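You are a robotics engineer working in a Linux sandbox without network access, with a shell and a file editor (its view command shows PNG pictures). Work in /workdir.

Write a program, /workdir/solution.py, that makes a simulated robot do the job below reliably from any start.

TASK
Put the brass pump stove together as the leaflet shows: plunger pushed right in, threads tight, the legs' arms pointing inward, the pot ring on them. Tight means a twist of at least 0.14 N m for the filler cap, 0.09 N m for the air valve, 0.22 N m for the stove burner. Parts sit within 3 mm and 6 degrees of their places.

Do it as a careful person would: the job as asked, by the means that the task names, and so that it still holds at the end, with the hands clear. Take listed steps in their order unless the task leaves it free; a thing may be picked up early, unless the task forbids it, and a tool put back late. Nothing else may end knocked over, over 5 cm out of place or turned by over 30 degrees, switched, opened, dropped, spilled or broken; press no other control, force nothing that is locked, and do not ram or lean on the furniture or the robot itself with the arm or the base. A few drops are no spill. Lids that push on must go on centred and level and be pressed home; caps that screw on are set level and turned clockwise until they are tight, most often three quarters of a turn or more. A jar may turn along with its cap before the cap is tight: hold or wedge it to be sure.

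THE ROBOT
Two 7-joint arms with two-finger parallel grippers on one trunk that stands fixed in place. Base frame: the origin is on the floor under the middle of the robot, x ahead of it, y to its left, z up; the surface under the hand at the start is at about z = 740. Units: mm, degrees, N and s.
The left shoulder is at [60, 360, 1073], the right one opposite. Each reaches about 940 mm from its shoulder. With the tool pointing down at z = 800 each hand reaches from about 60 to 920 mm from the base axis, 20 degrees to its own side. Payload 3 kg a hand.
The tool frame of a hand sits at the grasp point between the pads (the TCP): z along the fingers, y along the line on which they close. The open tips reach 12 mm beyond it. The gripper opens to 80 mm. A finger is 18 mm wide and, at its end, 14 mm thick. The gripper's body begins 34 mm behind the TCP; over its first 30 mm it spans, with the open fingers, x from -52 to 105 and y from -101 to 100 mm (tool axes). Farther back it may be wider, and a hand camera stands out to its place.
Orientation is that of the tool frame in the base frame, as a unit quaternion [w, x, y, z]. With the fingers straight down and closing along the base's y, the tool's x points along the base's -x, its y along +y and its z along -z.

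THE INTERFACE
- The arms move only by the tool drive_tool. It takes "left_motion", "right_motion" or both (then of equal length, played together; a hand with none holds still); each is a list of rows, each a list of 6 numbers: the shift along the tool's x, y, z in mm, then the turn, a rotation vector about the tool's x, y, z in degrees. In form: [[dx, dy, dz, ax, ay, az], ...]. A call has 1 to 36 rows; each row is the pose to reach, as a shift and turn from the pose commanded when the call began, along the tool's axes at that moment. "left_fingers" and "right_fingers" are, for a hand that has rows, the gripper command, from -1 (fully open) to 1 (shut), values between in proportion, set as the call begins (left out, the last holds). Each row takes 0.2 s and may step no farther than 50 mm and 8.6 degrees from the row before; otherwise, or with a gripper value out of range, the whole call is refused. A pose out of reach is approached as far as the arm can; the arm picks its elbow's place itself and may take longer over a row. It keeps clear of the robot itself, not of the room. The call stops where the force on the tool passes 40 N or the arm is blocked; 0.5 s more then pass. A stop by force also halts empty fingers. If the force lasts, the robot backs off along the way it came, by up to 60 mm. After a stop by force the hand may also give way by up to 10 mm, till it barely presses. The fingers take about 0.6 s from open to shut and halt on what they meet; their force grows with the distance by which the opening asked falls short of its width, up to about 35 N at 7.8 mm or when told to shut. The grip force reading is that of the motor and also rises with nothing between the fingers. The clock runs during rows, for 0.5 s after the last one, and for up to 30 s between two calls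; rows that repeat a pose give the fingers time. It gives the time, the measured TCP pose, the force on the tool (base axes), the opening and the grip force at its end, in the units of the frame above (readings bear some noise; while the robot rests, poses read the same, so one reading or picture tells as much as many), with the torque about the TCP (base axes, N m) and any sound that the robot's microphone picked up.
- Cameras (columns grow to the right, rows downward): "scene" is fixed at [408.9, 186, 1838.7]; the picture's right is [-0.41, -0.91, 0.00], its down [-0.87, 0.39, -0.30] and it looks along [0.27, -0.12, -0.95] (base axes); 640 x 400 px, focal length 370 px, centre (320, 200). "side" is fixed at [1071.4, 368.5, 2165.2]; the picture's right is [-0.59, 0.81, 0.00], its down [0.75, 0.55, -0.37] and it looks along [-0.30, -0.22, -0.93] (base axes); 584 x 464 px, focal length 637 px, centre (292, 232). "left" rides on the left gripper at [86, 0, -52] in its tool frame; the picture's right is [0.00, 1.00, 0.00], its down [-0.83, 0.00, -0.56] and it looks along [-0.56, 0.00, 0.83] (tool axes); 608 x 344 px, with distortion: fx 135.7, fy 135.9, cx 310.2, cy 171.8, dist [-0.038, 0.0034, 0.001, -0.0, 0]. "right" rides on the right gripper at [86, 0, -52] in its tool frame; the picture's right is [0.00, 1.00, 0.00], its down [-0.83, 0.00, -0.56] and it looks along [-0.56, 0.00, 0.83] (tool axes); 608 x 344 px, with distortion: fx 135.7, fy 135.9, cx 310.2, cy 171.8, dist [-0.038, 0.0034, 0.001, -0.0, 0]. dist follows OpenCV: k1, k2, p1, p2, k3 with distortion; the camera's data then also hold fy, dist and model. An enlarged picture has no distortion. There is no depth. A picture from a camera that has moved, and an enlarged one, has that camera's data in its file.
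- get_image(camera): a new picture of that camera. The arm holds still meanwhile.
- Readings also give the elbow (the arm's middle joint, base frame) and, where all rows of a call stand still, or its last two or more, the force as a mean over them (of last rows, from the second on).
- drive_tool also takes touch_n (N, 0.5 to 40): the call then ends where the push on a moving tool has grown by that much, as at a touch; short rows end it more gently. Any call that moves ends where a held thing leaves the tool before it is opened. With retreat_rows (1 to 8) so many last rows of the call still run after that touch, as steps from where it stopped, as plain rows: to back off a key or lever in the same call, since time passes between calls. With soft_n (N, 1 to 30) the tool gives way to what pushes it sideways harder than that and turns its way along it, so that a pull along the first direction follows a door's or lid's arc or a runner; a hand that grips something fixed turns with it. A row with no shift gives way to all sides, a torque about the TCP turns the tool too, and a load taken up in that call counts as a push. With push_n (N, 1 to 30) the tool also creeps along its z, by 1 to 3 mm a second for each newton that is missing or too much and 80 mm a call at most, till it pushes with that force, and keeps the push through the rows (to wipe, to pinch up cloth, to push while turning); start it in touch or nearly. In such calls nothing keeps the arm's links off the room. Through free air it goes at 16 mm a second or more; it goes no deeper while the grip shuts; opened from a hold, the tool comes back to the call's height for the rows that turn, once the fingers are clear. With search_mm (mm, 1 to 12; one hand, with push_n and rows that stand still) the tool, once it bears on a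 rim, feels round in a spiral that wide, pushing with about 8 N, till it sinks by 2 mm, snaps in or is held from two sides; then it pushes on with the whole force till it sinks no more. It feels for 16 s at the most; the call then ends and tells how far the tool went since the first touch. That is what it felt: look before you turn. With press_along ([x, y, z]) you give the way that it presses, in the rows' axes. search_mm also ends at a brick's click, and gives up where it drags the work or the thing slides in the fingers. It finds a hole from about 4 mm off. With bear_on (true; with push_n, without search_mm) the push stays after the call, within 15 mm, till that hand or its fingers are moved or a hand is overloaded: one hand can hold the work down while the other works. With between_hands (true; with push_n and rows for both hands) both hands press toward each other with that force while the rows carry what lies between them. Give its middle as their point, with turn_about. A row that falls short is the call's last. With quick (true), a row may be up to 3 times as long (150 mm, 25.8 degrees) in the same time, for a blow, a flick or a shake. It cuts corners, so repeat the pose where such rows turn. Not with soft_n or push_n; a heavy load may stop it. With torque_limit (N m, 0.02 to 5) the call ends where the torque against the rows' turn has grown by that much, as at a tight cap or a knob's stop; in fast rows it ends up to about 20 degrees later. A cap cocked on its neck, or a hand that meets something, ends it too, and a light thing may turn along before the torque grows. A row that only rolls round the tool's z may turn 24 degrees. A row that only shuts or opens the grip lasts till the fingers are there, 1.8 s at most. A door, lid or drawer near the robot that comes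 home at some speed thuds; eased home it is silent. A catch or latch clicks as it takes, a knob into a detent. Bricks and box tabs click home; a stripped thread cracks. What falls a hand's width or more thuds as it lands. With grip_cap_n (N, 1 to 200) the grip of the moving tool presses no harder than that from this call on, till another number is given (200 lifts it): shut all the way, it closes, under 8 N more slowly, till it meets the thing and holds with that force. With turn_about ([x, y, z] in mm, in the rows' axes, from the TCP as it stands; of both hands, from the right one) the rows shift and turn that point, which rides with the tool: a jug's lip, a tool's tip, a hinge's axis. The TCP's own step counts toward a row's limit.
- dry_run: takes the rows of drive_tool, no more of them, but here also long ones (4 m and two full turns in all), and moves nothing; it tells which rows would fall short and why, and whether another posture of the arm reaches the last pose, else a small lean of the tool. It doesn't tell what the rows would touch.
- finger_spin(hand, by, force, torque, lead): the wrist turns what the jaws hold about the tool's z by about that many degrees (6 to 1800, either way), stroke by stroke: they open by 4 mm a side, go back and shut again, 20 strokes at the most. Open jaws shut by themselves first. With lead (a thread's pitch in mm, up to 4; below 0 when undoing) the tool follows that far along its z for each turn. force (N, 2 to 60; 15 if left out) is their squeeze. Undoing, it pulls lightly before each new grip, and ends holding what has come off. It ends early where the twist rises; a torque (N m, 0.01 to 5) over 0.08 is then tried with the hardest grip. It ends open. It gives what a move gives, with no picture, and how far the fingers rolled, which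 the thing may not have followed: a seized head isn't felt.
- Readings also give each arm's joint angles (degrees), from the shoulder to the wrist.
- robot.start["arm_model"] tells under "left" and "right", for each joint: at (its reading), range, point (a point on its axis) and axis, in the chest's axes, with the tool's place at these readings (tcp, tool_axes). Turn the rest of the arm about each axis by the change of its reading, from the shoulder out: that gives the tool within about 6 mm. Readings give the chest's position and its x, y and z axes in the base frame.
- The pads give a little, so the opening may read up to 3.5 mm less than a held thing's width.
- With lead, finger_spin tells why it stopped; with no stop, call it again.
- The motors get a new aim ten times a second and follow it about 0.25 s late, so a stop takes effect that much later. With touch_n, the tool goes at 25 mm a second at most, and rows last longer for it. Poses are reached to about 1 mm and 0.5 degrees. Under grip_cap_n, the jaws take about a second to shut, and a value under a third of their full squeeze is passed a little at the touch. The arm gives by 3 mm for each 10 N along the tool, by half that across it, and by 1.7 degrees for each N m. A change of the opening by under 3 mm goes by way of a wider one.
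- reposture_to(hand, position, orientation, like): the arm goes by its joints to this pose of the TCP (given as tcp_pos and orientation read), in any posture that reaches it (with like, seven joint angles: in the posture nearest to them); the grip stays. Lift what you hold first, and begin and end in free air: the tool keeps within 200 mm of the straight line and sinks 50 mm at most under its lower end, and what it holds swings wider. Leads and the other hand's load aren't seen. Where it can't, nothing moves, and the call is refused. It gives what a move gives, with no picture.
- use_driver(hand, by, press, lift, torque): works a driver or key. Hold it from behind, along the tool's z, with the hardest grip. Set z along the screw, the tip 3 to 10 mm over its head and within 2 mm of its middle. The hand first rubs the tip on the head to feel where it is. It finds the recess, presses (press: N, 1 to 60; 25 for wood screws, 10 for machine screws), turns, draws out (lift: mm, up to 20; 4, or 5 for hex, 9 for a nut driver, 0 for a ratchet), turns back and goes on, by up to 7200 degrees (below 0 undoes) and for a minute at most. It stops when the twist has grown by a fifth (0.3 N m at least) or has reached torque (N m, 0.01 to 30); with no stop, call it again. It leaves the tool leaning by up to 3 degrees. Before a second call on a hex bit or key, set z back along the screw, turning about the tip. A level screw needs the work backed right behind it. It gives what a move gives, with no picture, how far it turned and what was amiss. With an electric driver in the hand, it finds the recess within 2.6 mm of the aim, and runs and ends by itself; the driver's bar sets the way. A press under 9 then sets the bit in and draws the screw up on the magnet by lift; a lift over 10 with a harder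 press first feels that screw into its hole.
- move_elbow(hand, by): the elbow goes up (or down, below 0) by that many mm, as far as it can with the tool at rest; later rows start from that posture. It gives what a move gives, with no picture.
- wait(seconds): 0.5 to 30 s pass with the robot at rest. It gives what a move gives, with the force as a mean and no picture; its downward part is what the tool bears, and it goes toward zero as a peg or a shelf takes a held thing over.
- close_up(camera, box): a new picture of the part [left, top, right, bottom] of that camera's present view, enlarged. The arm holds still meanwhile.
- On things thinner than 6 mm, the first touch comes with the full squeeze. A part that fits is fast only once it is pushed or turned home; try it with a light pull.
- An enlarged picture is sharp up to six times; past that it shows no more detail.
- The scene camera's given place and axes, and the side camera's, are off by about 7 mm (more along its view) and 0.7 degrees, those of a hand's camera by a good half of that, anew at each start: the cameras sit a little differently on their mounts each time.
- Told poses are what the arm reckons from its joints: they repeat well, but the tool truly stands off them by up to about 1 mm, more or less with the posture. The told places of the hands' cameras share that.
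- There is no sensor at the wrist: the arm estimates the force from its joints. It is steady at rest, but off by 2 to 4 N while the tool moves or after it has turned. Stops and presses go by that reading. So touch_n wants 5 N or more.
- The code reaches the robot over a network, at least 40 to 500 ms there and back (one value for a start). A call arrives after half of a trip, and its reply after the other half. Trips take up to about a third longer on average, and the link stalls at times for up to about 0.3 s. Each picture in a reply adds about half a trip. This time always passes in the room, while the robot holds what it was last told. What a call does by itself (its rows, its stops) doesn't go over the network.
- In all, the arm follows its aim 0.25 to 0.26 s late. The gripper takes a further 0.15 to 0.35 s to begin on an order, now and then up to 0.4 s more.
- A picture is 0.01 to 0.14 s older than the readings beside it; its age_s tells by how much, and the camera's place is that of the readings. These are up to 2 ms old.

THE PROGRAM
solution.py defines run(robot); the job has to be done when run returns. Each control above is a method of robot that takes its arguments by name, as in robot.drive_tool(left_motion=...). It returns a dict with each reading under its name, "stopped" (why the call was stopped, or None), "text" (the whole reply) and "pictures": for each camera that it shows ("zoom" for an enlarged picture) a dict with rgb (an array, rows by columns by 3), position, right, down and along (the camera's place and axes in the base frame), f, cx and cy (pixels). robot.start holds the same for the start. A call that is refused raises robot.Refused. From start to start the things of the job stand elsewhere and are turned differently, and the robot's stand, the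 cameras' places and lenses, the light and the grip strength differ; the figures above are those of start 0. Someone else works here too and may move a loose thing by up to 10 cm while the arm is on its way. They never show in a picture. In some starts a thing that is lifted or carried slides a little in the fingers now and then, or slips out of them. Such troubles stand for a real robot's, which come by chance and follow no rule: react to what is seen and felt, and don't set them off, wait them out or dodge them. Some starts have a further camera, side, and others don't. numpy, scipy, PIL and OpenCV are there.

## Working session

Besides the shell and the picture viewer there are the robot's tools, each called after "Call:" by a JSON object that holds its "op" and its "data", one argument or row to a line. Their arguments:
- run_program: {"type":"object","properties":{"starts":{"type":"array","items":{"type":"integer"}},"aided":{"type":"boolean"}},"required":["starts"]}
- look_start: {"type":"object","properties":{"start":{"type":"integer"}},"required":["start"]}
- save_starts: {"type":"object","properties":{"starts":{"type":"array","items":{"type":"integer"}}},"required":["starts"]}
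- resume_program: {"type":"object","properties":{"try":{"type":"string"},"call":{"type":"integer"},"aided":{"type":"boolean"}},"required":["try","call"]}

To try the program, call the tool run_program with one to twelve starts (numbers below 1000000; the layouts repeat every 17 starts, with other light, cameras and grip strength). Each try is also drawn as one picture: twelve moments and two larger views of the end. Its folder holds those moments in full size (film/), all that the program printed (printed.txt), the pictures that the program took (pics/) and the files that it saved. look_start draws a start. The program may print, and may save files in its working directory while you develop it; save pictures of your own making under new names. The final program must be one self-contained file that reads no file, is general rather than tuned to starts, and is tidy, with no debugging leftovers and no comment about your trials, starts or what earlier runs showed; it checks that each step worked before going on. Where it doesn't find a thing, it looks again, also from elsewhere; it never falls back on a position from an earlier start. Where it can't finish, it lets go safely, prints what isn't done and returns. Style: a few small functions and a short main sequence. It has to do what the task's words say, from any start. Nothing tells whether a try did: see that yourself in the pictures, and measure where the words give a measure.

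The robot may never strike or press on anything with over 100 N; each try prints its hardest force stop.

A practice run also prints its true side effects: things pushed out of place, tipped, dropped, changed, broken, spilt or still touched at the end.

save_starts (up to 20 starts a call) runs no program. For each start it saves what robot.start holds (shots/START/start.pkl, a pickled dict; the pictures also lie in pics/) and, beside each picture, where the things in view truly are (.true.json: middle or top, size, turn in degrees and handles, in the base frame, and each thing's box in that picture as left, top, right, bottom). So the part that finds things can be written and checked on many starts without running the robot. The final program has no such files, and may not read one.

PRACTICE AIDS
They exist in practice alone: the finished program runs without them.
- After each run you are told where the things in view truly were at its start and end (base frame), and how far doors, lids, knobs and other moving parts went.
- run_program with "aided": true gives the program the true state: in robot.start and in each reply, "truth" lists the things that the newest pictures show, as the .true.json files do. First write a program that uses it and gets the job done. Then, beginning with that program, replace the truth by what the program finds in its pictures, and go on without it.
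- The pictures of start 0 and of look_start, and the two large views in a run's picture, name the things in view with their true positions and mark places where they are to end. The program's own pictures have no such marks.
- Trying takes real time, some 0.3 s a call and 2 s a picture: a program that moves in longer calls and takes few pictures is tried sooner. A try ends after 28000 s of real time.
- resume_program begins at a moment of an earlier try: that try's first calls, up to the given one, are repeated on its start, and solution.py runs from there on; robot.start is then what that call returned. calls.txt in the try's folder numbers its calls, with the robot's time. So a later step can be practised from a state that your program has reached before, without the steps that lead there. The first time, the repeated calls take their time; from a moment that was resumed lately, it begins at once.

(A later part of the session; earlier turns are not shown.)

```bash
cd /workdir; cat src/a_geom.py src/b_shape.py src/c_parts.py
```

```text
"""Puts the brass pump stove together in the leaflet's order.

Things are found by fitting the outlines of their shapes to the edges in the pictures.
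Poses are 4 x 4 matrices in the base frame; units are mm, degrees, N and N m.
"""
from dataclasses import dataclass, replace
from functools import cached_property
from itertools import combinations, product, takewhile

import cv2
import numpy as np
from scipy import ndimage
from scipy.linalg import block_diag
from scipy.optimize import least_squares
from scipy.spatial import cKDTree
from scipy.spatial.transform import Rotation

# ---------------------------------------------------------------- geometry

EYE, AXES, UP = np.eye(4), np.eye(3), np.array([0.0, 0.0, 1.0])


def unit(v):
    return v / (np.linalg.norm(v, axis=-1, keepdims=True) + 1e-12)


def shift(x=0.0, y=0.0, z=0.0):
    pose = np.eye(4)
    pose[:3, 3] = x, y, z
    return pose


def turn(x=0.0, y=0.0, z=0.0):
    pose = np.eye(4)
    pose[:3, :3] = cv2.Rodrigues(np.radians([x, y, z]))[0]
    return pose


def inv(pose):
    return np.linalg.inv(pose)


def apply(pose, points):
    return np.asarray(points) @ pose[:3, :3].T + pose[:3, 3]


def as_row(pose):
    return np.r_[pose[:3, 3], Rotation.from_matrix(pose[:3, :3]).as_rotvec(degrees=True)]


def as_pose(row):
    return shift(*row[:3]) @ turn(*row[3:])


def about(point, motion):
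    return shift(*point) @ motion @ shift(*-np.asarray(point))


def angle(a, b):
    return np.degrees(np.arccos(np.clip(np.dot(a, b), -1, 1)))


def distance(a, b):
    return np.linalg.norm(np.subtract(a, b), axis=-1)


def heading(v):
    return np.degrees(np.arctan2(v[1], v[0]))


def grid(*axes):
    return np.stack(np.meshgrid(*axes, indexing="ij"), -1)


def thin(points, pitch):
    """The first of the points in each cube of that size."""
    return points[np.unique(np.round(points / pitch) @ [1e8, 1e4, 1], return_index=True)[1]]


def cross(a, b):
    return np.array([a[1] * b[2] - a[2] * b[1], a[2] * b[0] - a[0] * b[2], a[0] * b[1] - a[1] * b[0]])


def wrap(degrees):
    return (degrees + 180) % 360 - 180


# ---------------------------------------------------------------- shapes


def polygon(sides):
    a = 2 * np.pi * (np.arange(sides) + 0.5) / sides
    return np.c_[np.cos(a), np.sin(a)] / np.cos(np.pi / sides)


ROUND, SLIM, SQUARE = polygon(48), polygon(24), polygon(4)


class Solid:
    """A convex section, scaled along z by a closed profile of (scale, z) corners."""

    def __init__(self, profile, section=ROUND, at=EYE):
        self.profile, self.section, self.at = np.array(profile, float), np.array(section, float), at

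    def contains(self, points):
        p = apply(inv(self.at), points)
        normals = (np.roll(self.section, -1, 0) - self.section) @ [[0, -1], [1, 0]]
        normals /= (normals * self.section).sum(1)[:, None]
        r = np.hypot(p[:, 0], p[:, 1]) if len(normals) > 8 else (p[:, :2] @ normals.T).max(1)
        inside = np.zeros(len(p), bool)
        for (r0, z0), (r1, z1) in zip(self.profile, np.roll(self.profile, -1, 0)):
            if z0 != z1:
                inside ^= ((z0 > p[:, 2]) != (z1 > p[:, 2])) & (r < r0 + (p[:, 2] - z0) * (r1 - r0) / (z1 - z0))
        return inside

    def edges(self, spacing):
        """Short pieces of the mesh's edges: middle, vector and the normals of the faces on both sides."""
        v = apply(self.at, [[(*(r * s), z) for s in self.section] for r, z in self.profile])
        around, along = np.roll(v, -1, 1) - v, np.roll(v, -1, 0) - v
        face = unit(np.cross(around + np.roll(around, -1, 0), along))
        edges = np.concatenate([np.stack([v, around, face, np.roll(face, 1, 0)], 2),
                                np.stack([v, along, face, np.roll(face, 1, 1)], 2)]).reshape(-1, 4, 3)
        bend = np.linalg.norm(edges[:, 2] - edges[:, 3], axis=1)
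        count = np.ceil(np.linalg.norm(edges[:, 1], axis=1) / spacing - 1e-6).astype(int) * (bend > 1e-4)
        pieces = np.repeat(edges, count, 0)
        pieces[:, 1] /= np.repeat(count, count)[:, None]
        pieces[:, 0] += pieces[:, 1] * np.concatenate([np.arange(n) + 0.5 for n in count])[:, None]
        return pieces


def rod(radius, z0, z1, section=ROUND, at=EYE):
    return Solid([(0, z0), (radius, z0), (radius, z1), (0, z1)], section, at)


def box(x0, x1, y0, y1, z0, z1, at=EYE):
    return rod(1, z0, z1, SQUARE * [(x1 - x0) / 2, (y1 - y0) / 2], at @ shift((x0 + x1) / 2, (y0 + y1) / 2))


class Shape:
    """A union of solids that knows its outline from any viewpoint."""

    def __init__(self, *solids, spacing=1.5):
        edges = [solid.edges(spacing) for solid in solids]
        self.pieces = np.concatenate(edges)
        points = self.pieces[:, 0]
        self.sharp = (self.pieces[:, 2] * self.pieces[:, 3]).sum(1) < 0.8
        self.cell = spacing / 3
        self.low, self.high = points.min(0) - 2 * self.cell, points.max(0) + 2 * self.cell
        filled = np.zeros(((self.high - self.low) / self.cell).astype(int) + 2, bool)
        for solid, own in zip(solids, edges):
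            span = ((own[:, 0] - self.low) / self.cell).astype(int)
            cells = grid(*map(np.arange, span.min(0), span.max(0) + 2)).reshape(-1, 3)
            filled[tuple(cells[solid.contains(self.low + self.cell * cells)].T)] = True
        self.core = ndimage.binary_erosion(filled)
        self.skin = thin(np.r_[points[self.sharp], self.low + self.cell * np.argwhere(filled & ~self.core)], 3)
        self.shell = thin(self.skin, 11)
        self.middle = np.array([0, 0, (self.low[2] + self.high[2]) / 2])
        self.radius = np.linalg.norm(points - self.middle, axis=1).max()

    def hides(self, points, eye):
        """Which points the shape hides from the eye, all in its own frame."""
        rays = unit(eye - points) + 1e-9
        a, b = (self.low - points) / rays, (self.high - points) / rays
        enter, leave = np.maximum(np.minimum(a, b).max(1), self.cell), np.maximum(a, b).min(1)
        hidden = leave > enter
        steps = enter[hidden, None] + (leave - enter)[hidden, None] * np.linspace(0, 1, 28) ** 1.5
        cells = ((points - self.low)[hidden, None] + steps[..., None] * rays[hidden, None]) / self.cell + 0.5
        index = np.ravel_multi_index(cells.astype(int).T, self.core.shape, mode="clip")
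        hidden[hidden] = self.core.ravel()[index].any(0)
        return hidden

    def outline(self, pose, eye, screens=()):
        """Middles, vectors and weights of the edges seen from the eye, past (shape, pose) screens."""
        own_eye = apply(inv(pose), eye)
        faces = (np.einsum("nkj,nj->nk", self.pieces[:, 2:], own_eye - self.pieces[:, 0]) > 0).sum(1)
        seen = np.flatnonzero((faces == 1) | (self.sharp & (faces == 2)))
        for shape, at in [(self, pose), *screens]:
            seen = seen[~shape.hides(apply(inv(at) @ pose, self.pieces[seen, 0]), apply(inv(at), eye))]
        points, vectors = apply(pose, self.pieces[seen, 0]), self.pieces[seen, 1] @ pose[:3, :3].T
        length = np.sqrt(np.abs((vectors ** 2).sum(1) - (vectors * unit(points - eye)).sum(1) ** 2))
        return points, vectors, length / faces[seen]


# ---------------------------------------------------------------- the stove and its boards

ANY_SIDE, ANY_PITCH, FLIP = range(0, 360, 15), range(-84, 85, 6), turn(x=180)
SOCKETS, NECK = [turn(z=a) @ shift(90) for a in (60, 180, 300)], turn(z=-120) @ shift(56.1)
HOLDERS, BOARD = [shift(108, y) for y in (20, -40, -100)], box(-134.4, 134.4, -119.4, 119.4, 0, 12)


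@dataclass
class Grip:
    """Where the pads may sit on a thing, from which sides of its axis and how much pitched against it.

    The hand may come in askew by the `skews`, which the thing takes up by turning as the fingers shut.
    """
    at: np.ndarray
    width: float
    sides: tuple = ANY_SIDE
    pitches: tuple = ANY_PITCH
    cost: float = 0
    skews: tuple = (0,)


def round_grips(width, from_above, from_below):
    return [Grip(shift(z=from_above), width), Grip(shift(z=from_below) @ FLIP, width)]


@dataclass
class Thread:
    """Its turns, its lead, the twist that is tight, the opening that clears the part, and the degrees still to go."""
    turns: float
    lead: float
    tight: float
    opening: float
    to_go: float = 0


@dataclass(eq=False)
class Thing:
    """It looks the same again after `period` degrees and may lie at the `tilts`.

    Its `seat` is in the tank's frame, and it meets the stove `entry` mm before it gets there.
    """
    name: str
    shape: Shape
    grips: list = ()
    seat: np.ndarray = None
    entry: float = 0
    spins: tuple = ANY_SIDE
    thread: Thread = None
    colour: str = None
    period: float = 0
    tilts: tuple = (0, 180, 28, 75, 152, 105)
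    pose: np.ndarray = None
    riders: tuple = ()
    in_doubt: bool = True

    @property
    def middle(self):
        return apply(self.pose, self.shape.middle)

    @property
    def points(self):
        return apply(self.pose, self.shape.shell)

    def move_to(self, pose):
        """Notes a new pose, for the thing and for all that rides on it."""
        for rider in self.riders:
            rider.pose = pose @ inv(self.pose) @ rider.pose
        self.pose = pose


TANK = Thing("tank", Shape(
    Solid([(0, 9.6), (78.4, 9.6), (80.5, 10.5), (81.4, 12.6), (81.4, 52.9), (79.6, 55.6), (62, 69.4), (30, 79), (0, 82)],
          polygon(96)),
    Solid([(0, 75), (8.55, 75), (8.55, 100), (3.5, 100), (3.5, 116), (0, 116)], SLIM), rod(9.6, 60, 88, SLIM, NECK),
    Solid([(0, 70), (11.9, 70), (11.9, 108), (10, 108), (8, 106), (8, 75), (0, 75)], SLIM, shift(z=35) @ turn(y=90)),
    *(Solid([(0, 0), (6.8, 0), (6.8, 58), (5.5, 58), (3.6, 56.6), (3.6, 24), (0, 24)], SQUARE, at) for at in SOCKETS),
    spacing=3), [Grip(shift(z=93.4), 17.1, pitches=range(-36, 37, 12))], colour="brass", period=360, tilts=(0,))
CAP = Thing("filler cap", Shape(
    Solid([(0, 9), (10, 9), (10, 1.6), (11.6, 0), (15, 0), (15, 13), (6.75, 13), (6.75, 22), (4.55, 22), (2.85, 20.3),
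           (2.85, 13), (0, 13)])),
    round_grips(30, 9, 6.5), NECK @ shift(z=79.5), 8.5, thread=Thread(3, 1.5, 0.14, 40), colour="brass")
VALVE = Thing("air valve", Shape(
    Solid([(0, 0), (2.5, 0), (2.5, 8.2), (6, 8.2), (6, 11.5), (0, 11.5)], SLIM),
    rod(1, -1.8, 1.8, [(4.7, -8.5), (13.6, -1.9), (13.6, 7.5), (-13.6, 7.5), (-13.6, -1.9), (-4.7, -8.5)],
        shift(z=20) @ turn(x=90)), spacing=1),
    [Grip(shift(z=21.5), 3.6, (0, 180)), Grip(shift(z=24), 3.6, (0, 180), cost=1, skews=range(-32, 33, 8)),
     Grip(shift(z=22.5), 27.2, (90, 270), cost=4)],
    NECK @ shift(z=93.3), 8.2, thread=Thread(3, 1, 0.09, 36), colour="steel", period=180, tilts=(0, 102, 70))
PLUNGER = Thing("pump plunger", Shape(
    Solid([(0, 0), (5.5, 0), (7.4, 2.5), (7.4, 9.8), (2.6, 9.8), (2.6, 58), (5, 58), (7.4, 60.5), (7.4, 70), (10.8, 70),
           (10.8, 88), (8.5, 91), (0, 91)], SLIM)),
    [Grip(shift(z=82.5), 21.6, pitches=(90, -90))], shift(38, 0, 35) @ turn(y=90), 70, tilts=(88,))
DISH = Thing("spirit dish", Shape(Solid([(4.3, 0), (21, 0), (24, 2.8), (24, 11.9), (21.4, 11.9), (21.4, 2), (4.3, 2)])),
             round_grips(48, 9, 3), shift(z=100), 16, colour="brass")
BURNER = Thing("burner", Shape(
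    Solid([(0, 13), (3.6, 13), (3.6, 1.6), (5.2, 0), (9.8, 0), (9.8, 14.4), (7.3, 14.4), (7.3, 23.4), (0, 23.4)], SLIM),
    Solid([(0, 43), (23.7, 43), (23.7, 46), (19.9, 46), (19.9, 58.2), (17.5, 60.5), (12, 60.5), (12, 66.3), (10.3, 67.8),
           (0, 67.8)])),
    [Grip(shift(z=44.5), 47.4, cost=1), Grip(shift(z=55.4), 39.8, pitches=(0,)), Grip(shift(z=6) @ FLIP, 19)],
    shift(z=103), 13, thread=Thread(4, 1.25, 0.22, 58), tilts=(0, 180, 73, 100, 45, 135))
RING = Thing("flame ring", Shape(Solid([(21.1, 0), (24.9, 0), (27.3, 7.5), (27.3, 17.9), (24.3, 17.9)])),
             round_grips(54.6, 13, 9), shift(z=149), 14.5, colour="black")
SPREADER = Thing("flame spreader", Shape(
    Solid([(0, 8), (12.3, 8), (12.3, 1.5), (13.8, 0), (16, 0), (16, 13.8), (9, 16.2), (0, 17)])),
    round_grips(32, 13.4, 6.5), shift(z=163.5), 7.3, colour="steel")
LEG = Shape(Solid([(0, 0), (2, 0), (3.4, 2), (3.4, 169), (2, 173), (0, 173)], SQUARE), box(-50, 0, -3.4, 3.4, 157, 164),
            spacing=2)
LEGS = [Thing(f"leg {k + 1}", LEG, [Grip(shift(z=158), 6.8, (0, 180)), Grip(shift(z=135), 6.8, (90, 270), cost=3)],
              at @ shift(z=24), 34, (0,), colour="black", period=360, tilts=(90, -90)) for k, at in enumerate(SOCKETS)]
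POT_RING = Thing("pot ring", Shape(
    Solid([(62.9, 0), (77.1, 0), (77.1, 9.5), (62.9, 9.5)], polygon(96)),
    *(box(63.5, 77.5, -3, 3, 8, 12.3, turn(z=a)) for a in range(0, 360, 60)), spacing=3),
    [Grip(turn(z=a) @ shift(70, 0, 5), 14.2, (90, 270), (0, -15, 15, -30, 30)) for a in range(0, 360, 20) if a % 60],
    shift(z=188), 9, range(0, 360, 60), colour="steel", period=60, tilts=(0, 8))
BURNER_BOARD = Thing("burner board", Shape(
    BOARD, *(rod(10, 11, 42, SQUARE, at) for at in HOLDERS), box(-110, -78, -44, -38, 11, 22),
    box(-110, -78, 31, 37, 11, 25.6), *(box(x, x + 4.6, -44, -38, 11, 27.8) for x in (-110, -82.6)),
    *(box(x, x + 4.6, 31, 37, 25, 30.6) for x in (-106.4, -86.2)), spacing=3),
    [Grip(shift(-94, -41, 23.4), 6, (0, 180), (0,))], period=360, tilts=(0,))
GRATE_BOARD = Thing("grate board", Shape(
    BOARD, box(-21, 111, 31, 39, 11, 22), box(-21, 111, -39, -31, 11, 22),
    Solid([(3.2, 11), (9, 11), (9, 24), (3.2, 24)], SLIM, shift(-92)), spacing=3), period=360, tilts=(0,))

PARTS = [CAP, VALVE, PLUNGER, DISH, BURNER, RING, SPREADER, *LEGS, POT_RING]
BOARDS = [BURNER_BOARD, GRATE_BOARD]
```

```bash
cd /workdir; cat src/d_vision.py src/e_arm.py src/f_calib.py
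```

```text
# ---------------------------------------------------------------- pictures


def sample(image, pixels):
    """Bilinear values of an image at an array of (column, row) pairs with two leading axes."""
    return cv2.remap(image, pixels.astype(np.float32), None, cv2.INTER_LINEAR)


def joined(tiles, size):
    """Overlapping pictures from one camera pose as a single picture of even brightness."""
    whole = dict(tiles[0], cx=size[0] / 2)
    total, weight = np.zeros((*size[::-1], 3), np.float32), np.full((*size[::-1], 1), 1e-6, np.float32)
    for tile in tiles:
        ratio = whole["f"] / tile["f"]
        warp = np.c_[ratio * np.eye(2), [whole[key] - 0.5 - ratio * (tile[key] - 0.5) for key in ("cx", "cy")]]
        inward = ndimage.distance_transform_cdt(ndimage.binary_erosion(np.ones(tile["rgb"].shape[:2]), iterations=2))
        layers = cv2.warpAffine(np.dstack([tile["rgb"], inward]).astype(np.float32), warp, size, flags=cv2.INTER_CUBIC)
        rgb, inward = layers[..., :3], layers[..., 3:].clip(0)
        shared = ((inward > 1) & (weight > 1))[..., 0]
        gain = (total / weight)[shared].mean(0) / rgb[shared].mean(0) if shared.any() else 1
        total, weight = total + gain * rgb * inward, weight + inward
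    return dict(whole, rgb=(total / weight).clip(0, 255).round().astype(np.uint8))


class Shot:
    """A picture with its camera's pose, its edges and the (shape, pose) screens in front of it."""

    def __init__(self, picture, pose, screens=()):
        self.rgb, self.pose, self.screens = picture["rgb"], pose, list(screens)
        self.focal, self.centre = picture["f"], np.array([picture["cx"], picture["cy"]]) - 0.5
        self.size = np.array(self.rgb.shape[1::-1])
        r, g, b = cv2.split(np.log(self.rgb.astype(np.float32) + 30))
        channels = cv2.merge([cv2.GaussianBlur(c, (0, 0), blur) for c, blur in
                              (((r + 2 * g + b) / 4, 0.9), (2 * (r - g), 1.3), ((r + g) / 2 - b, 1.3))])
        gx, gy = cv2.Scharr(channels, -1, 1, 0) / 32, cv2.Scharr(channels, -1, 0, 1) / 32
        slope = cv2.merge([(gx * gx - gy * gy).sum(2), 2 * (gx * gy).sum(2)])
        noise = max(np.median(np.linalg.norm(slope, axis=2)), 0.003 ** 2)
        self.slope = slope / np.float32(9 * noise)
        self.fields = {}

    @property
    def eye(self):
        return self.pose[:3, 3]

    def project(self, points):
        p = (points - self.eye) @ self.pose[:3, :3]
        return p[..., :2] / np.maximum(p[..., 2:], 1) * self.focal + self.centre

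    def scale(self, point):
        """Pixels to a millimetre at the point."""
        return self.focal / max((point - self.eye) @ self.pose[:3, 2], 60)

    def frames(self, pixels, margin=4):
        return ((pixels > margin) & (pixels < self.size - margin)).all(-1)

    @cached_property
    def crests(self):
        """Thin edges, as vectors at twice their normal's angle."""
        power, twice = cv2.cartToPolar(*cv2.split(self.slope))
        normal = cv2.merge([np.cos(twice / 2), np.sin(twice / 2)])
        here = grid(*map(np.arange, power.shape))[..., ::-1].astype(np.float32)
        crest = (power >= sample(power, here + normal)) & (power >= sample(power, here - normal))
        return self.slope * (crest / (power + 1))[..., None]

    def crests_near(self, pixels, blur):
        """The thin edges at the pixels, when spread over about `blur` pixels."""
        blur = 1.4 ** max(round(np.log(blur) / np.log(1.4)), 1)
        if blur not in self.fields:
            small = cv2.resize(self.crests, None, fx=1 / blur, fy=1 / blur, interpolation=cv2.INTER_AREA)
            field = cv2.GaussianBlur(small, (0, 0), 0.9) * np.float32(2.5 * blur)
            self.fields[blur] = field / np.maximum(np.linalg.norm(field, axis=2, keepdims=True), 1)
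        return sample(self.fields[blur], (pixels + 0.5) / blur - 0.5)

    def tints(self, points):
        """How green, how yellow and how light the picture is at an array of points with two leading axes."""
        r, g, b = cv2.split(np.log(sample(self.rgb, self.project(points)) + np.float32(8)))
        return g - r, (r + g) / 2 - b, g - np.log(np.percentile(self.rgb[::9, ::9, 1], 65) + 8)

    def trace(self, shape, pose, screens=()):
        """The shape's outline in this picture: points, pixels, normals, doubled normals and weights."""
        points, vectors, weights = shape.outline(pose, self.eye, [*self.screens, *screens])
        pixels = self.project(points)
        normals = unit(self.project(points + 0.1 * vectors) - pixels) @ [[0, 1], [-1, 0]]
        doubled = np.c_[normals[:, 0] ** 2 - normals[:, 1] ** 2, 2 * normals.prod(1)]
        inside = self.frames(pixels)
        return [a[inside] for a in (points, pixels, normals, doubled, weights)]

    def nearest_edges(self, pixels, normals, doubled, slack):
        """How far along each normal the best edge lies, and how well it matches (0 to 1)."""
        offsets = np.arange(-int(2.5 * slack) - 2, int(2.5 * slack) + 3)
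        slope = sample(self.slope, pixels[:, None] + offsets[:, None] * normals[:, None])
        power, aligned = np.linalg.norm(slope, axis=2) + 1e-9, np.einsum("nkj,nj->nk", slope, doubled).clip(0)
        quality = (aligned / power) ** 4 * power / (power + 1)
        height = np.sqrt(aligned)
        rise, fall = height[:, 1:-1] - height[:, :-2], height[:, 1:-1] - height[:, 2:]
        crest = (rise > 0) & (fall >= 0)
        offsets = offsets[1:-1] + crest * 0.5 * (rise - fall) / np.maximum(rise + fall, 1e-9)
        match = crest * quality[:, 1:-1] * np.exp(-0.5 * (offsets / slack) ** 2)
        best = np.arange(len(pixels)), match.argmax(1)
        return offsets[best], match[best]


@dataclass
class Fit:
    pose: np.ndarray
    share: float
    length: float

    @property
    def merit(self):
        return (self.share - 0.25) * self.length


FREE, FLAT, SLIDE = 10 * np.eye(6), np.diag([10, 10, 0, 0, 0, 10]), 10 * np.eye(6)[:3]


def refine(shape, pose, shots, freedom=FREE, slacks=(2, 1.4, 1, 0.7, 0.5, 0.4, 0.4), screens=()):
    """Draws the outline onto the pictures' edges. The fit tells which share of its length lies on edges.

    Each row of `freedom` is a shift and turn by which the pose may well be off.
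    """
    used = np.zeros(len(freedom))
    for slack in slacks:
        middle = apply(pose, shape.middle)
        matrix, pull, matched, length = 30 * np.eye(len(used)), -30 * used, 0.0, 1e-6
        for shot in shots:
            points, pixels, normals, doubled, weights = shot.trace(shape, pose, screens)
            if len(points) < 5:
                continue
            width = max(slack * shot.scale(middle), 0.9)
            offsets, match = shot.nearest_edges(pixels, normals, doubled, width)
            by_shift = 10 * np.einsum("nkj,nj->nk", shot.project(points[:, None] + AXES / 10) - pixels[:, None], normals)
            jacobian = np.c_[by_shift, np.radians(np.cross(points - middle, by_shift))] @ freedom.T / width
            matrix += jacobian.T @ (jacobian * (weights * match)[:, None])
            pull += jacobian.T @ (weights * match * offsets / width)
            matched, length = matched + weights @ match, length + weights.sum()
        change = np.linalg.solve(matrix, pull)
        pose, used = about(middle, as_pose(change @ freedom)) @ pose, used + change
    return Fit(pose, matched / length, length)


def sweep(shape, pose, shots, reach, step, screens=(), axes=AXES[:2]):
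    """The best fit among the shifts of a pose along the axes, by up to `reach` each way."""
    span = np.arange(-int(reach / step), int(reach / step) + 1) * step
    shifts = grid(*[span] * len(axes)).reshape(-1, len(axes)) @ axes
    middle, score, length = apply(pose, shape.middle), np.zeros(len(shifts)), 1e-6
    for shot in shots:
        points, _, _, doubled, weights = shot.trace(shape, pose, screens)
        if len(points) < 5:
            continue
        few = np.searchsorted(weights.cumsum(), (np.arange(90) + 0.5) / 90 * weights.sum())
        p = (((points[few] - shot.eye) @ shot.pose[:3, :3]).astype(np.float32)
             + (shifts @ shot.pose[:3, :3]).astype(np.float32)[:, None])
        pixels = p[..., :2] * (shot.focal / np.maximum(p[..., 2:], 1)) + shot.centre.astype(np.float32)
        values = shot.crests_near(pixels, 0.7 * step * shot.scale(middle))
        score += values.reshape(len(shifts), -1) @ doubled[few].ravel().astype(np.float32) * weights.sum() / 90
        length += weights.sum()
    return Fit(shift(*shifts[score.argmax()]) @ pose, score.max() / length, length)


# ---------------------------------------------------------------- arms

DOWN, PADS = turn(y=180), shift(z=3.6)
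MOUNT = shift(86.4, 0, -52.5) @ turn(y=-34.2) @ turn(z=90)
FINGER = [box(-8.3, 8.3, 0.1, 9.6, -5.8, 9.7), box(-8.3, 8.3, 9.6, 14.5, -5.8, 9.7),
          rod(1, -8.3, 8.3, [(0.6, -11), (11.9, -11), (-1.3, 9.9), (-9, 9.9)],
              shift(0, 17.2, -15.7) @ turn(z=90) @ turn(x=90))]
ONE_FINGER, PALM = Shape(*FINGER), Shape(box(-30, 30, -102, 102, -100, -32), spacing=4)


class Trouble(Exception):
    """A step has not gone as it should."""


def finger_places(opening):
    return shift(y=opening / 2), turn(z=180) @ shift(y=opening / 2)


def upright(x, y, z, yaw=0.0):
    """The pose of a tool that points straight down."""
    return shift(x, y, z) @ turn(z=yaw) @ DOWN


def lean_and_yaw(pose):
    lean = unit(np.cross(-UP, pose[:3, 2])) * angle(-UP, pose[:3, 2])
    return np.r_[lean[:2], heading(-(turn(*-lean) @ pose)[:3, 0])]


@dataclass
class Posture:
    forearm: np.ndarray
    roll: float
    swing: float
    strain: float


class Arm:
    """One arm with its gripper, its camera and its latest readings."""

    def __init__(self, robot, side):
        start = robot.start
        self.robot, self.side, self.sign = robot, side, 1 if side == "left" else -1
        self.shoulder = np.add(start["chest position"], start["arm_model"][side]["point"][0])
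        self.lens = {key: start["pictures"][side][key] for key in ("f", "cx", "cy", "dist")}
        self.frame = np.array(start["pictures"][side]["rgb"].shape[1::-1])
        self.home = upright(570, 350 * self.sign, 1120)
        self.mount, self.other, self.load, self.hold, self.held_width = MOUNT, None, None, EYE, 0
        self.note(start)

    def note(self, reply):
        w, *xyz = reply[f"{self.side}_orientation"]
        self.note_pose(as_pose([*reply[f"{self.side}_tcp_pos"], *Rotation.from_quat([*xyz, w]).as_rotvec(degrees=True)]))
        self.width, self.elbow = reply[f"{self.side}_grip_width"], reply[f"{self.side}_elbow"]

    def note_pose(self, pose):
        self.pose = pose
        if self.load:
            self.load.move_to(pose @ self.hold)

    def posture(self, pose):
        """How the arm stands at a pose with its elbow up. The strain is endless where it cannot."""
        z, forward = pose[:3, 2], pose[:3, 3] - 207 * pose[:3, 2] - self.shoulder
        hub = forward
        for _ in range(4):
            hinge = unit(cross(forward, z))
            wrist = hub - 88 * cross(z, hinge)
            span, level = np.linalg.norm(wrist), unit(cross(UP, wrist))
            droop = 12.1 + np.degrees(np.arccos(min((span ** 2 + 392.8 ** 2 - 326.6 ** 2) / (785.6 * span), 1)))
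            forward = apply(turn(*droop * level), wrist / span)
        roll = wrap(np.degrees(np.arctan2(-pose[:3, 0] @ hinge, pose[:3, 1] @ hinge)) + 45 * self.sign)
        bend, side = angle(forward, z), angle(hinge, level)
        used = np.array([(span - 670) / 48, (abs(roll) - 105) / 45, (45 + side / 3 - bend) / 40, (side - 60) / 60])
        forearm = shift(*self.shoulder + wrist)
        forearm[:3, :3] = np.c_[forward, hinge, cross(forward, hinge)]
        return Posture(forearm, roll - 45 * self.sign, heading(wrist),
                       (used.clip(0) ** 2).sum() if used.max() <= 1 else np.inf)

    def line(self, start, goal, step):
        """Poses on the straight way to the goal, turning the way round that the wrist allows."""
        first, last = (np.r_[pose[:3, 3], lean_and_yaw(pose)] for pose in (start, goal))
        a, b = self.posture(start), self.posture(goal)
        expected = first[5] + b.roll + b.swing - a.roll - a.swing
        last[5] = expected + wrap(last[5] - expected)
        change = last - first
        turning = np.hypot(*change[3:5]) + abs(change[5])
        count = int(max(np.linalg.norm(change[:3]) / step, turning / min(step, 7))) + 1
        return [shift(*v[:3]) @ turn(*v[3:5]) @ upright(0, 0, 0, v[5]) for v in np.linspace(first, last, count + 1)[1:]]

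    def drive(self, rows, **options):
        """Plays rows and tells whether they were stopped."""
        reply = self.robot.drive_tool(**{f"{self.side}_motion": np.array(rows, float).tolist()}, **options)
        self.note(reply)
        if self.load and self.width < max(self.held_width - 5, self.held_width / 2):
            lost, self.load = self.load, None
            raise Trouble(f"the {lost.name} has slipped out of the fingers")
        return bool(reply["stopped"])

    def follow(self, poses, **options):
        """Goes through the poses, in as few calls as may be, and tells whether it was stopped."""
        while poses:
            rows = (as_row(inv(self.pose) @ pose) for pose in poses[:36])
            rows = list(takewhile(lambda row: np.linalg.norm(row[3:]) < 150, rows))
            if self.drive(rows, **options):
                return True
            poses = poses[len(rows):]
        return False

    def glide(self, goal, step=8, **options):
        return self.follow(self.line(self.pose, goal, step), **options)

    def raise_elbow(self):
        """Brings an elbow that has drifted sideways back up, where it is clear of the walls."""
        sideways = turn(z=self.posture(self.pose).swing)[:3, 1] @ (self.elbow - self.shoulder)
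        if abs(sideways) > 50:
            self.note(self.robot.move_elbow(hand=self.side, by=200))

    def set_fingers(self, opening, force=200):
        self.drive([np.zeros(6)], grip_cap_n=force, **{f"{self.side}_fingers": 1 - min(opening, 80) / 40})

    def open_wide(self):
        if self.width < 70:
            self.set_fingers(80)

    def roll(self, degrees, lead=0.0, **options):
        """Turns the tool about its z, following a thread's lead, and tells how far it got."""
        before, count = self.posture(self.pose).roll, int(abs(degrees) / np.clip(abs(degrees) / 7, 5, 20)) + 1
        self.drive(np.outer(np.arange(1, count + 1) / count, [0, 0, lead / 360, 0, 0, 1]) * degrees, **options)
        return before - self.posture(self.pose).roll

    def twist(self):
        """The mean torque against a clockwise turn of the tool, at rest."""
        torques = [self.robot.wait(seconds=0.5)[f"{self.side}_torque"] for _ in range(3)]
        return -self.pose[:3, 2] @ np.mean(torques, axis=0)

    def screens(self, parked=False):
        """The shapes of the hand with their poses, as it stands or when it is parked."""
        own = [(PALM, EYE), *((ONE_FINGER, at) for at in finger_places(self.width))]
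        return [(shape, (self.home if parked else self.pose) @ at) for shape, at in own]

    def enlarge(self, middle, width):
        """An enlarged picture about a pixel. Its camera's place also gives the steadiest reading of the pose."""
        half = self.frame / 2 * np.clip(width / self.frame[0], 1 / 6, 1)
        middle = np.clip(middle, half, self.frame - half)
        corners = np.r_[middle - half, middle + half].round().astype(int).tolist()
        picture = self.robot.close_up(camera=self.side, box=corners)["pictures"]["zoom"]
        axes = Rotation.from_matrix(np.c_[picture["right"], picture["down"], picture["along"]])
        self.note_pose(as_pose([*picture["position"], *axes.as_rotvec(degrees=True)]) @ inv(MOUNT))
        return picture

    def shoot(self, points, margin=10):
        """A shot that frames the points, with so many mm to spare."""
        rays = apply(inv(self.pose @ self.mount), points)[:, None] + margin * np.c_[SQUARE, np.zeros(4)]
        flat = (rays[..., :2] / np.maximum(rays[..., 2:], 20)).reshape(-1, 2)
        squared, (k1, k2, *_) = (flat ** 2).sum(1, keepdims=True), self.lens["dist"]
        pixels = flat * (1 + k1 * squared + k2 * squared ** 2) * self.lens["f"] + [self.lens["cx"], self.lens["cy"]]
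        width = (np.ptp(pixels, axis=0) * self.frame[0] / self.frame).max()
        picture = self.enlarge((pixels.min(0) + pixels.max(0)) / 2, width)
        return Shot(picture, self.pose @ self.mount, self.screens() + self.other.screens() * bool(self.other.load))

    def panorama(self):
        """Four enlarged pictures joined into one wide shot."""
        tiles = [self.enlarge(middle, 156) for middle in product((235, 385), (96, 180))]
        return Shot(joined(tiles, (1140, 650)), self.pose @ self.mount, self.screens())


# ---------------------------------------------------------------- the cameras' mounts

OPEN_FINGERS = Shape(*(Solid(s.profile, s.section, at @ s.at) for s in FINGER for at in finger_places(80)))


def mount_by_fingers(mount, picture):
    """The mount, shifted till the open fingers lie where the picture shows them."""
    shots = [Shot(picture, mount)]
    rough = sweep(OPEN_FINGERS, EYE, shots, 12, 1.2, axes=np.eye(3))
    return inv(refine(OPEN_FINGERS, rough.pose, shots, SLIDE, (1, 0.6, 0.4, 0.3, 0.2, 0.2)).pose) @ mount


def common_spots(shots):
    """For pairs of shots: their numbers and the rays, in each camera's frame, to spots that both show."""
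    sift, found = cv2.SIFT_create(1200, contrastThreshold=0.015), []
    for shot in shots:
        spots, looks = sift.detectAndCompute(cv2.cvtColor(shot.rgb, cv2.COLOR_RGB2GRAY), None)
        pixels = np.reshape([spot.pt for spot in spots], (-1, 2)) - 0.25
        found.append((unit(np.c_[pixels - shot.centre, np.full(len(pixels), shot.focal)]), looks))
    for i, j in combinations(range(len(shots)), 2):
        if np.linalg.norm(shots[i].eye - shots[j].eye) > 50 and min(len(found[i][0]), len(found[j][0])) > 1:
            pairs = [(best.queryIdx, best.trainIdx) for best, second in
                     cv2.BFMatcher().knnMatch(found[i][1], found[j][1], k=2) if best.distance < 0.7 * second.distance]
            first, second = np.array(pairs, int).reshape(-1, 2).T
            yield i, j, found[i][0][first], found[j][0][second]


def calibrate(views, finger_pictures):
    """Turns each camera on its mount till the rays to common spots meet, and corrects the (arm, shot) views."""
    arms, spots = list(finger_pictures), list(common_spots([shot for _, shot in views]))
    tools = [shot.pose @ inv(arm.mount) for arm, shot in views]
    mounts = [mount_by_fingers(arm.mount, finger_pictures[arm]) for arm in arms]

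    def set_mounts(turns):
        for arm, mount, degrees in zip(arms, mounts, turns.reshape(-1, 3)):
            arm.mount = turn(*degrees) @ mount
        for (arm, shot), tool in zip(views, tools):
            shot.pose = tool @ arm.mount

    def misses(turns):
        set_mounts(turns)
        errors = [turns / 4]
        for i, j, first, second in spots:
            a, b = views[i][1].pose, views[j][1].pose
            planes = unit(np.cross(a[:3, 3] - b[:3, 3], first @ a[:3, :3].T))
            errors.append(np.degrees((planes * (second @ b[:3, :3].T)).sum(1)))
        return np.concatenate(errors)

    turns = np.zeros(3 * len(arms))
    for spread in (1, 0.3, 0.1):
        turns = least_squares(misses, turns, loss="cauchy", f_scale=spread).x
    set_mounts(turns)
```

```bash
cd /workdir; cat src/g_find.py src/h_plan.py
```

```text
# ---------------------------------------------------------------- finding things

TABLE, CELL = 740.0, 4
CELLS = grid(np.arange(480, 1240, CELL), np.arange(-900, 1000, CELL), [TABLE])[:, :, 0]


def known(*without):
    return [thing for thing in (*BOARDS, TANK, *PARTS) if thing.pose is not None and thing not in without]


def as_screens(things):
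    return [(thing.shape, thing.pose) for thing in things]


def screens_near(thing, pose):
    """The things that may hide some of a thing at that pose."""
    return as_screens(other for other in known(thing, *BOARDS) if distance(other.middle, apply(pose, thing.shape.middle))
                      < 2 * other.shape.radius + thing.shape.radius + 30)


def floor_under(points):
    """The height of the table or the board under each point."""
    heights = np.full(len(points), TABLE)
    for board in known(TANK, *PARTS):
        heights[BOARD.contains(apply(inv(board.pose), points) * [1, 1, 0] + UP)] = TABLE + 12
    return heights


class Room:
    """The arms, the table's top, told by its colour, the walls at its ends and the clutter at its back."""

    def __init__(self, arms, shots):
        self.arms, self.bare = arms, np.zeros(CELLS.shape[:2], bool)
        for shot in shots:
            green, framed = cv2.blur(shot.tints(CELLS)[0], (3, 3)), shot.frames(shot.project(CELLS))
            self.bare |= ndimage.binary_opening(framed & (green > np.percentile(green[framed], 90) - 0.12), iterations=2)
        self.top = ndimage.binary_fill_holes(ndimage.binary_closing(self.bare, np.ones((3, 3)), iterations=12))
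        self.walls = np.percentile(CELLS[self.top][:, 1], [0.5, 99.5])
        feet = thin(CELLS[self.top & ~np.roll(self.top, -1, 0) & (CELLS[..., 0] > 930)], 10)
        self.clutter = (feet[:, None] + np.outer(range(0, 280, 10), [0.33, 0, 1])).reshape(-1, 3)
        self.inward = ndimage.distance_transform_edt(self.top) * CELL

    def from_edge(self, points):
        """How far the points lie inside the table's free top."""
        return ndimage.map_coordinates(self.inward, ((points - CELLS[0, 0]) / CELL).T[:2], order=1)


def peaks(score, size):
    """The cells where a score is above zero and higher than all round, the highest first."""
    high = (score == ndimage.maximum_filter(score, size)) & (score > 0)
    return CELLS[high][np.argsort(-score[high])]


def mark(mask, pixels, radius):
    for pixel in pixels[np.abs(pixels).max(1) < 2000].astype(int).tolist():
        cv2.circle(mask, pixel, round(radius), 1, -1)


def busy_spots(shots, room):
    """Places where the shots agree on edges of all directions that no known thing explains."""
    points, total, count = CELLS + 16 * UP, 0, 0
    for shot in shots:
        hidden, explained = np.zeros((2, *shot.size[::-1]), np.uint8)
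        for shape, pose in shot.screens + as_screens(known(*BOARDS)):
            skin = apply(pose, shape.skin)
            mark(hidden, shot.project(skin), 3.5 * shot.scale(skin.mean(0)))
        for board in known(TANK, *PARTS):
            mark(explained, shot.trace(board.shape, board.pose)[1], 3.5)
        strength = np.linalg.norm(shot.crests, axis=2) * ((hidden | explained) == 0)
        busy = (cv2.GaussianBlur(strength ** 4, (0, 0), shot.focal / 36) - np.linalg.norm(
            cv2.GaussianBlur(shot.crests * strength[..., None] ** 3, (0, 0), shot.focal / 36), axis=2))
        pixels = shot.project(points)
        seen = shot.frames(pixels, 12) * (1 - sample(hidden, pixels))
        total, count = total + seen * np.sqrt(sample(busy, pixels).clip(0)), count + seen
    score = total / (count + 0.7) * room.top * (points[..., 0] < 1020)
    return [spot for spot in peaks(score - 0.08, 9) if room.from_edge([spot + [40, 0, 0]]) > 0]


def nearest_shots(shots, point, count):
    framing = [shot for shot in shots if shot.frames(shot.project(point), 20)]
    return sorted(framing, key=lambda shot: distance(shot.eye, point))[:count]


def outline_spots(thing, shots):
    """The two places on the whole table where the outline of a large, round thing fits best."""
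    fits = []
    for x, y in product((640, 750, 860), range(-480, 481, 120)):
        tile = shift(x, y, TABLE + 12 * (thing is POT_RING))
        rough = sweep(thing.shape, tile, nearest_shots(shots, tile[:3, 3], 4), 65, 5).pose
        fits.append(refine(thing.shape, rough, nearest_shots(shots, rough[:3, 3], 4), FREE, (7, 4, 2)))
    return [fit.pose[:3, 3] for fit in sorted(fits, key=lambda fit: -fit.share * min(fit.length, 600))[:2]]


def resting_poses(thing, spot, tilt):
    """The ways in which a thing may lie at a spot with that tilt."""
    span, radius = 360 if tilt % 180 else thing.period, thing.shape.radius
    lying = turn(x=tilt) @ shift(*-thing.shape.middle)
    lowest = apply(lying, thing.shape.skin)[:, 2].min()
    yaws = np.linspace(0, span, int(np.radians(span) * radius / (8 + radius / 25)) + 1, endpoint=False)
    floors = set(floor_under(spot + 25 * np.c_[SQUARE, np.zeros(4)])) | ({TABLE + 22} if thing is POT_RING else set())
    return [shift(*spot[:2], floor - lowest) @ turn(z=yaw) @ lying for yaw, floor in product(yaws, floors)]


def plausible(thing, pose, shots):
    """Whether a thing at that pose is above the table, not where another is, and of the right colour."""
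    middle, points = apply(pose, thing.shape.middle), apply(pose, thing.shape.shell)
    taken = any(distance(middle[:2], other.middle[:2]) < 0.6 * min(thing.shape.radius, other.shape.radius)
                for other in known(thing, TANK, POT_RING, *TANK.riders, *LEGS, *BOARDS))
    if points[:, 2].min() < TABLE - 5 or taken and thing in PARTS:
        return False
    _, yellow, light = np.median([shot.tints(points[None]) for shot in shots], axis=(0, 2, 3))
    return {"brass": yellow > 0.55, "steel": yellow < 0.9, "black": light < -0.55}.get(thing.colour, True)


def best_fits(thing, poses, shots, reach, step, count=3):
    """Fits of the thing that start from the most promising shifts of the poses."""
    def around(pose, most):
        return nearest_shots(shots, apply(pose, thing.shape.middle), most)

    fits, rough = [], [sweep(thing.shape, pose, around(pose, 3), reach, step) for pose in poses]
    for start in sorted(rough, key=lambda fit: -fit.share)[:count]:
        near, screens = around(start.pose, 5), screens_near(thing, start.pose)
        fit = refine(thing.shape, start.pose, near, FREE, np.geomspace(1.5 * step, 0.45, 8), screens)
        if fit.length > 2 * thing.shape.radius and plausible(thing, fit.pose, near):
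            fits.append(fit)
    return fits


def candidates(room, thing, shots):
    """Where wide shots seem to show the thing, the likeliest first."""
    if thing in (TANK, POT_RING, *BOARDS):
        spots, reach, step = outline_spots(thing, shots), 20, 4
    else:
        spots, reach, step = busy_spots(shots, room)[:12], thing.shape.radius + 6, max(2.2, thing.shape.radius / 20)
    fits = []
    for tilt in thing.tilts:
        if all(fit.share < 0.48 for fit in fits):
            fits += best_fits(thing, [p for spot in spots for p in resting_poses(thing, spot, tilt)], shots, reach, step)
    return sorted(fits, key=lambda fit: -fit.share)


def settled(thing, pose):
    """The pose set level on what lies under it, if it is nearly so."""
    axis = pose[:3, 2] * np.sign(pose[2, 2])
    level = about(apply(pose, thing.shape.middle), turn(*unit(cross(axis, UP)) * angle(axis, UP))) @ pose
    points = apply(level, thing.shape.skin)
    drop = min(points[:, 2].min() - np.unique(floor_under(points)) if thing not in BOARDS else [level[2, 3] - TABLE], key=abs)
    nearly = np.radians(angle(axis, UP)) < 0.02 + 1.6 / thing.shape.radius and abs(drop) < 3
    return shift(z=-drop) @ level if nearly else pose


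def find_boards(room, shots):
    """The boards are the two broadest things on the table, and are told apart by which way round they fit better."""
    def fit_at(board, spot):
        fits = best_fits(board, resting_poses(board, spot, 0), shots, 32, 4)
        return max(fits, key=lambda fit: fit.share, default=Fit(None, 0, 0))

    spots = peaks(ndimage.gaussian_filter(ndimage.distance_transform_edt(room.top & ~room.bare), 5), 50)[:2]
    ways = [list(map(fit_at, BOARDS, order)) for order in (spots, spots[::-1])]
    for board, fit in zip(BOARDS, max(ways, key=lambda fits: sum(fit.share for fit in fits))):
        board.pose, board.in_doubt = (settled(board, fit.pose), False) if fit.share > 0.25 else (None, True)


# ---------------------------------------------------------------- planning

BODY = np.array([[(-26, 0, -70), (26, 107, -31)], [(-36, 0, -144), (36, 107, -66)], [(-54, 0, -74), (-26, 25, -32)],
                 [(26, 0, -100), (73, 25, -52)], [(63, 0, -75), (109, 25, -31)]])
FOREARM = np.array([(0, 25, 0), (-80, 15, 0), (-160, 15, 0), (-240, 0, 0), (-320, 0, 0)])
STAND_OFF = 45
EASINGS = sorted((cost + back / 2, spare, margin, back) for back in (0, 1.5, 3, 4.5)
                 for cost, spare, margin in ((0, 16, 9), (1, 16, 4), (4, 8, 1.5)))


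def hand_boxes(width, opening, margin):
    """Lower and upper corners, in the tool's x, |y| and z, of the boxes in which the hand and its fingers move."""
    inner, outer = width / 2, opening / 2
    fingers = [[(-9, inner, -6), (9, outer + 14.5, 12 - margin)], [(-10, inner + 8, -15), (10, outer + 22, -6)],
               [(-10, inner + 13, -34), (10, outer + 30, -15)]]
    return np.r_[fingers, BODY] + [[-margin], [margin]]


def any_within(boxes, points):
    x, y, z = points.T
    near = (z < boxes[:, 1, 2].max()) & (np.abs(y) < boxes[:, 1, 1].max()) & (np.abs(x - 27) < 110)
    folded = np.c_[x[near], np.abs(y[near]), z[near]][:, None]
    return ((folded >= boxes[:, 0]) & (folded <= boxes[:, 1])).all(2).any()


class Obstacles:
    """All that an arm has to keep clear of, but for the things named."""

    def __init__(self, room, arm, *without, alone=False):
        shapes = as_screens(known(*without)) + arm.other.screens(parked=alone or not arm.other.load)
        points = np.concatenate([room.clutter, *(apply(pose, shape.skin) for shape, pose in shapes)])
        self.points = points[np.argsort(points[:, 2])]
        self.tree, self.walls, self.arm = cKDTree(points), room.walls, arm

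    def admit(self, pose, boxes, must_reach=True):
        posture = self.arm.posture(pose)
        if must_reach and np.isinf(posture.strain):
            return False
        corners = apply(pose, [(x, sign * high[1], z) for low, high in boxes
                               for x, sign, z in product((low[0], high[0]), (1, -1), (low[2], high[2]))])
        balls = np.r_[apply(pose, [(0, 0, -165), (0, 0, -215)]), apply(posture.forearm, FOREARM)]
        radii, lowest = np.array([58, 58, 80, 72, 72, 72, 72]), corners[:, 2].min()
        across = np.r_[corners[:, 1], balls[:, 1] - radii, balls[:, 1] + radii]
        high_enough = self.points[np.searchsorted(self.points[:, 2], max(lowest, TABLE + 3)):]
        return (min(lowest, (balls[:, 2] - radii).min()) > TABLE
                and self.walls[0] < across.min() and across.max() < self.walls[1]
                and not any_within(boxes, apply(inv(pose), high_enough))
                and (self.tree.query(balls, distance_upper_bound=81)[0] > radii).all())

    def let_in(self, pose, boxes):
        """Whether the hand can come to a pose along its own axis, and leave it upward."""
        near = [pose @ shift(z=-back) for back in (0, 20, STAND_OFF)]
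        return (all(self.admit(p, boxes) for p in (*near, shift(z=STAND_OFF) @ pose))
                and all(self.admit(shift(z=rise) @ p, boxes, False) for rise in range(20, 171, 30) for p in near[::2]))

    def clear_of(self, points, margin):
        return self.tree.query(points, distance_upper_bound=abs(margin))[0].min() >= margin


@dataclass(eq=False)
class Goal:
    """A pose for a thing, to be come at from `way` mm back along an axis of its own."""
    pose: np.ndarray
    way: float = 6
    cost: float = 0
    axis: tuple = (0, 0, 1)

    def short_by(self, way):
        return self.pose @ shift(*np.multiply(way, self.axis))

    def hover(self):
        return shift(z=25) @ self.short_by(self.way) if self.way else self.pose


@dataclass
class Grasp:
    """The tool's pose in the frame of the thing that it takes."""
    arm: Arm
    at: np.ndarray
    width: float
    cost: float
    skew: float = 0
    opening: float = 80


def awkwardness(arm, pose):
    posture, lean = arm.posture(pose), angle(pose[:3, 2], -UP)
    crossing = max(-arm.sign * pose[1, 3] - 60, 0)
    return 4 * posture.strain + (min(lean, 40) / 30) ** 2 + lean / 90 + (posture.roll / 150) ** 2 + (crossing / 70) ** 4


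def grasps(thing, goals, arms):
    """All grasps that the arms reach and that need no upturned hand at the goals, the easiest first."""
    found, ups = [], np.array([goal.pose[2, :3] for goal in goals])
    for grip in thing.grips:
        fingers = hand_boxes(grip.width + 3, grip.width + 16, 0)
        for side, pitch in product(grip.sides, grip.pitches):
            at = grip.at @ turn(z=side) @ DOWN @ turn(y=pitch) @ inv(PADS)
            upturned = max((thing.pose @ at)[2, 2], (ups @ at[:3, 2]).min()) > 0.2
            if upturned or any_within(fingers, apply(inv(at), thing.shape.skin)):
                continue
            for arm, skew in product(arms, grip.skews):
                cost = grip.cost + abs(pitch) / 12 + (pitch / 30) ** 2 + abs(skew) / 6
                pose = turn(z=skew) @ at
                found.append(Grasp(arm, pose, grip.width, cost + awkwardness(arm, thing.pose @ pose), skew))
    return sorted((grasp for grasp in found if grasp.cost < 60), key=lambda grasp: grasp.cost)


def eased(grasp, thing, obstacles):
    """The grasp, made shallower or less open as far as its surroundings demand; None if that does not help."""
    for cost, spare, margin, back in EASINGS:
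        at, opening = grasp.at @ shift(z=-back), grasp.width + spare + abs(grasp.skew) / 3
        if obstacles.let_in(thing.pose @ at, hand_boxes(grasp.width, opening, margin)):
            return replace(grasp, at=at, cost=grasp.cost + cost, opening=opening)
    return None


def best_goal(grasp, thing, goals, obstacles, margin):
    """The cost and the easiest of the goals to which a grasp can bring the thing."""
    def cost(goal):
        pose = goal.pose @ grasp.at
        droop = cross(apply(goal.pose, thing.shape.middle) - pose[:3, 3], UP) @ pose[:3, 1]
        return goal.cost + awkwardness(grasp.arm, pose) + abs(droop) / 10

    boxes = hand_boxes(grasp.width, grasp.width + 12, margin)
    for total, goal in sorted(((cost(goal), goal) for goal in goals), key=lambda pair: pair[0]):
        poses = [goal.hover(), *(goal.short_by(goal.way * k / 3) for k in (1, 2, 3))]
        if (total < 60 and obstacles.let_in(goal.pose @ grasp.at, boxes)
                and all(obstacles.admit(pose @ grasp.at, boxes) for pose in poses)):
            return total, goal
    return np.inf, None


def plan(room, thing, goals, *without):
    """The easiest grasp by a free hand that both takes the thing and brings it to one of the goals, or None."""
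    arms = [arm for arm in room.arms if not arm.load]
    now, later = ({arm: Obstacles(room, arm, thing, *without, alone=alone) for arm in arms} for alone in (False, True))
    best, least, bound = None, np.inf, np.inf
    for raw in takewhile(lambda grasp: grasp.cost < bound, grasps(thing, goals, arms)):
        grasp = eased(raw, thing, now[raw.arm])
        total = grasp.cost + best_goal(grasp, thing, goals, later[raw.arm], 3)[0] if grasp else np.inf
        if total < least:
            best, least, bound = grasp, total, min(total, grasp.cost + 2.5)
    return best


def route(room, arm, goal, step):
    """Poses that lead up, over all that is in the way, and down to the goal."""
    obstacles = Obstacles(room, arm, arm.load)

    def free(pose, margin):
        return (obstacles.admit(pose, hand_boxes(arm.width, arm.width, margin))
                and obstacles.admit(shift(z=-margin) @ pose, hand_boxes(arm.width, arm.width, margin))
                and (not arm.load or obstacles.clear_of(apply(pose @ arm.hold, arm.load.shape.shell), margin)))

    for margin, rise in product((18, 6, 1, -3), range(0, 331, 30)):
        height = min(arm.pose[2, 3], goal[2, 3]) + rise
        corners = [arm.pose, *(shift(z=max(height - pose[2, 3], 0)) @ pose for pose in (arm.pose, goal)), goal]
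        if all(free(pose, margin if k == 1 else min(margin, 0)) for k in (1, 0, 2) for pose in arm.line(*corners[k:k + 2], 20)[:-1]):
            return [pose for a, b in zip(corners, corners[1:]) for pose in (*arm.line(a, b, step), b)]
    raise Trouble(f"there is no free way for the {arm.side} arm")


def travel(room, arm, goal):
    """Moves an arm through free air, with the other one out of its way."""
    if goal is not arm.home and not arm.other.load and distance(arm.other.pose[:3, 3], arm.other.home[:3, 3]) > 20:
        travel(room, arm.other, arm.other.home)
    arm.raise_elbow()
    if arm.follow(route(room, arm, goal, 14 if arm.load is TANK else 28 if arm.load else 42)):
        raise Trouble(f"the {arm.side} arm was stopped on its way")
    if np.abs(as_row(inv(goal) @ arm.pose)).max() > 10:
        raise Trouble(f"the {arm.side} arm fell short of its goal")
```

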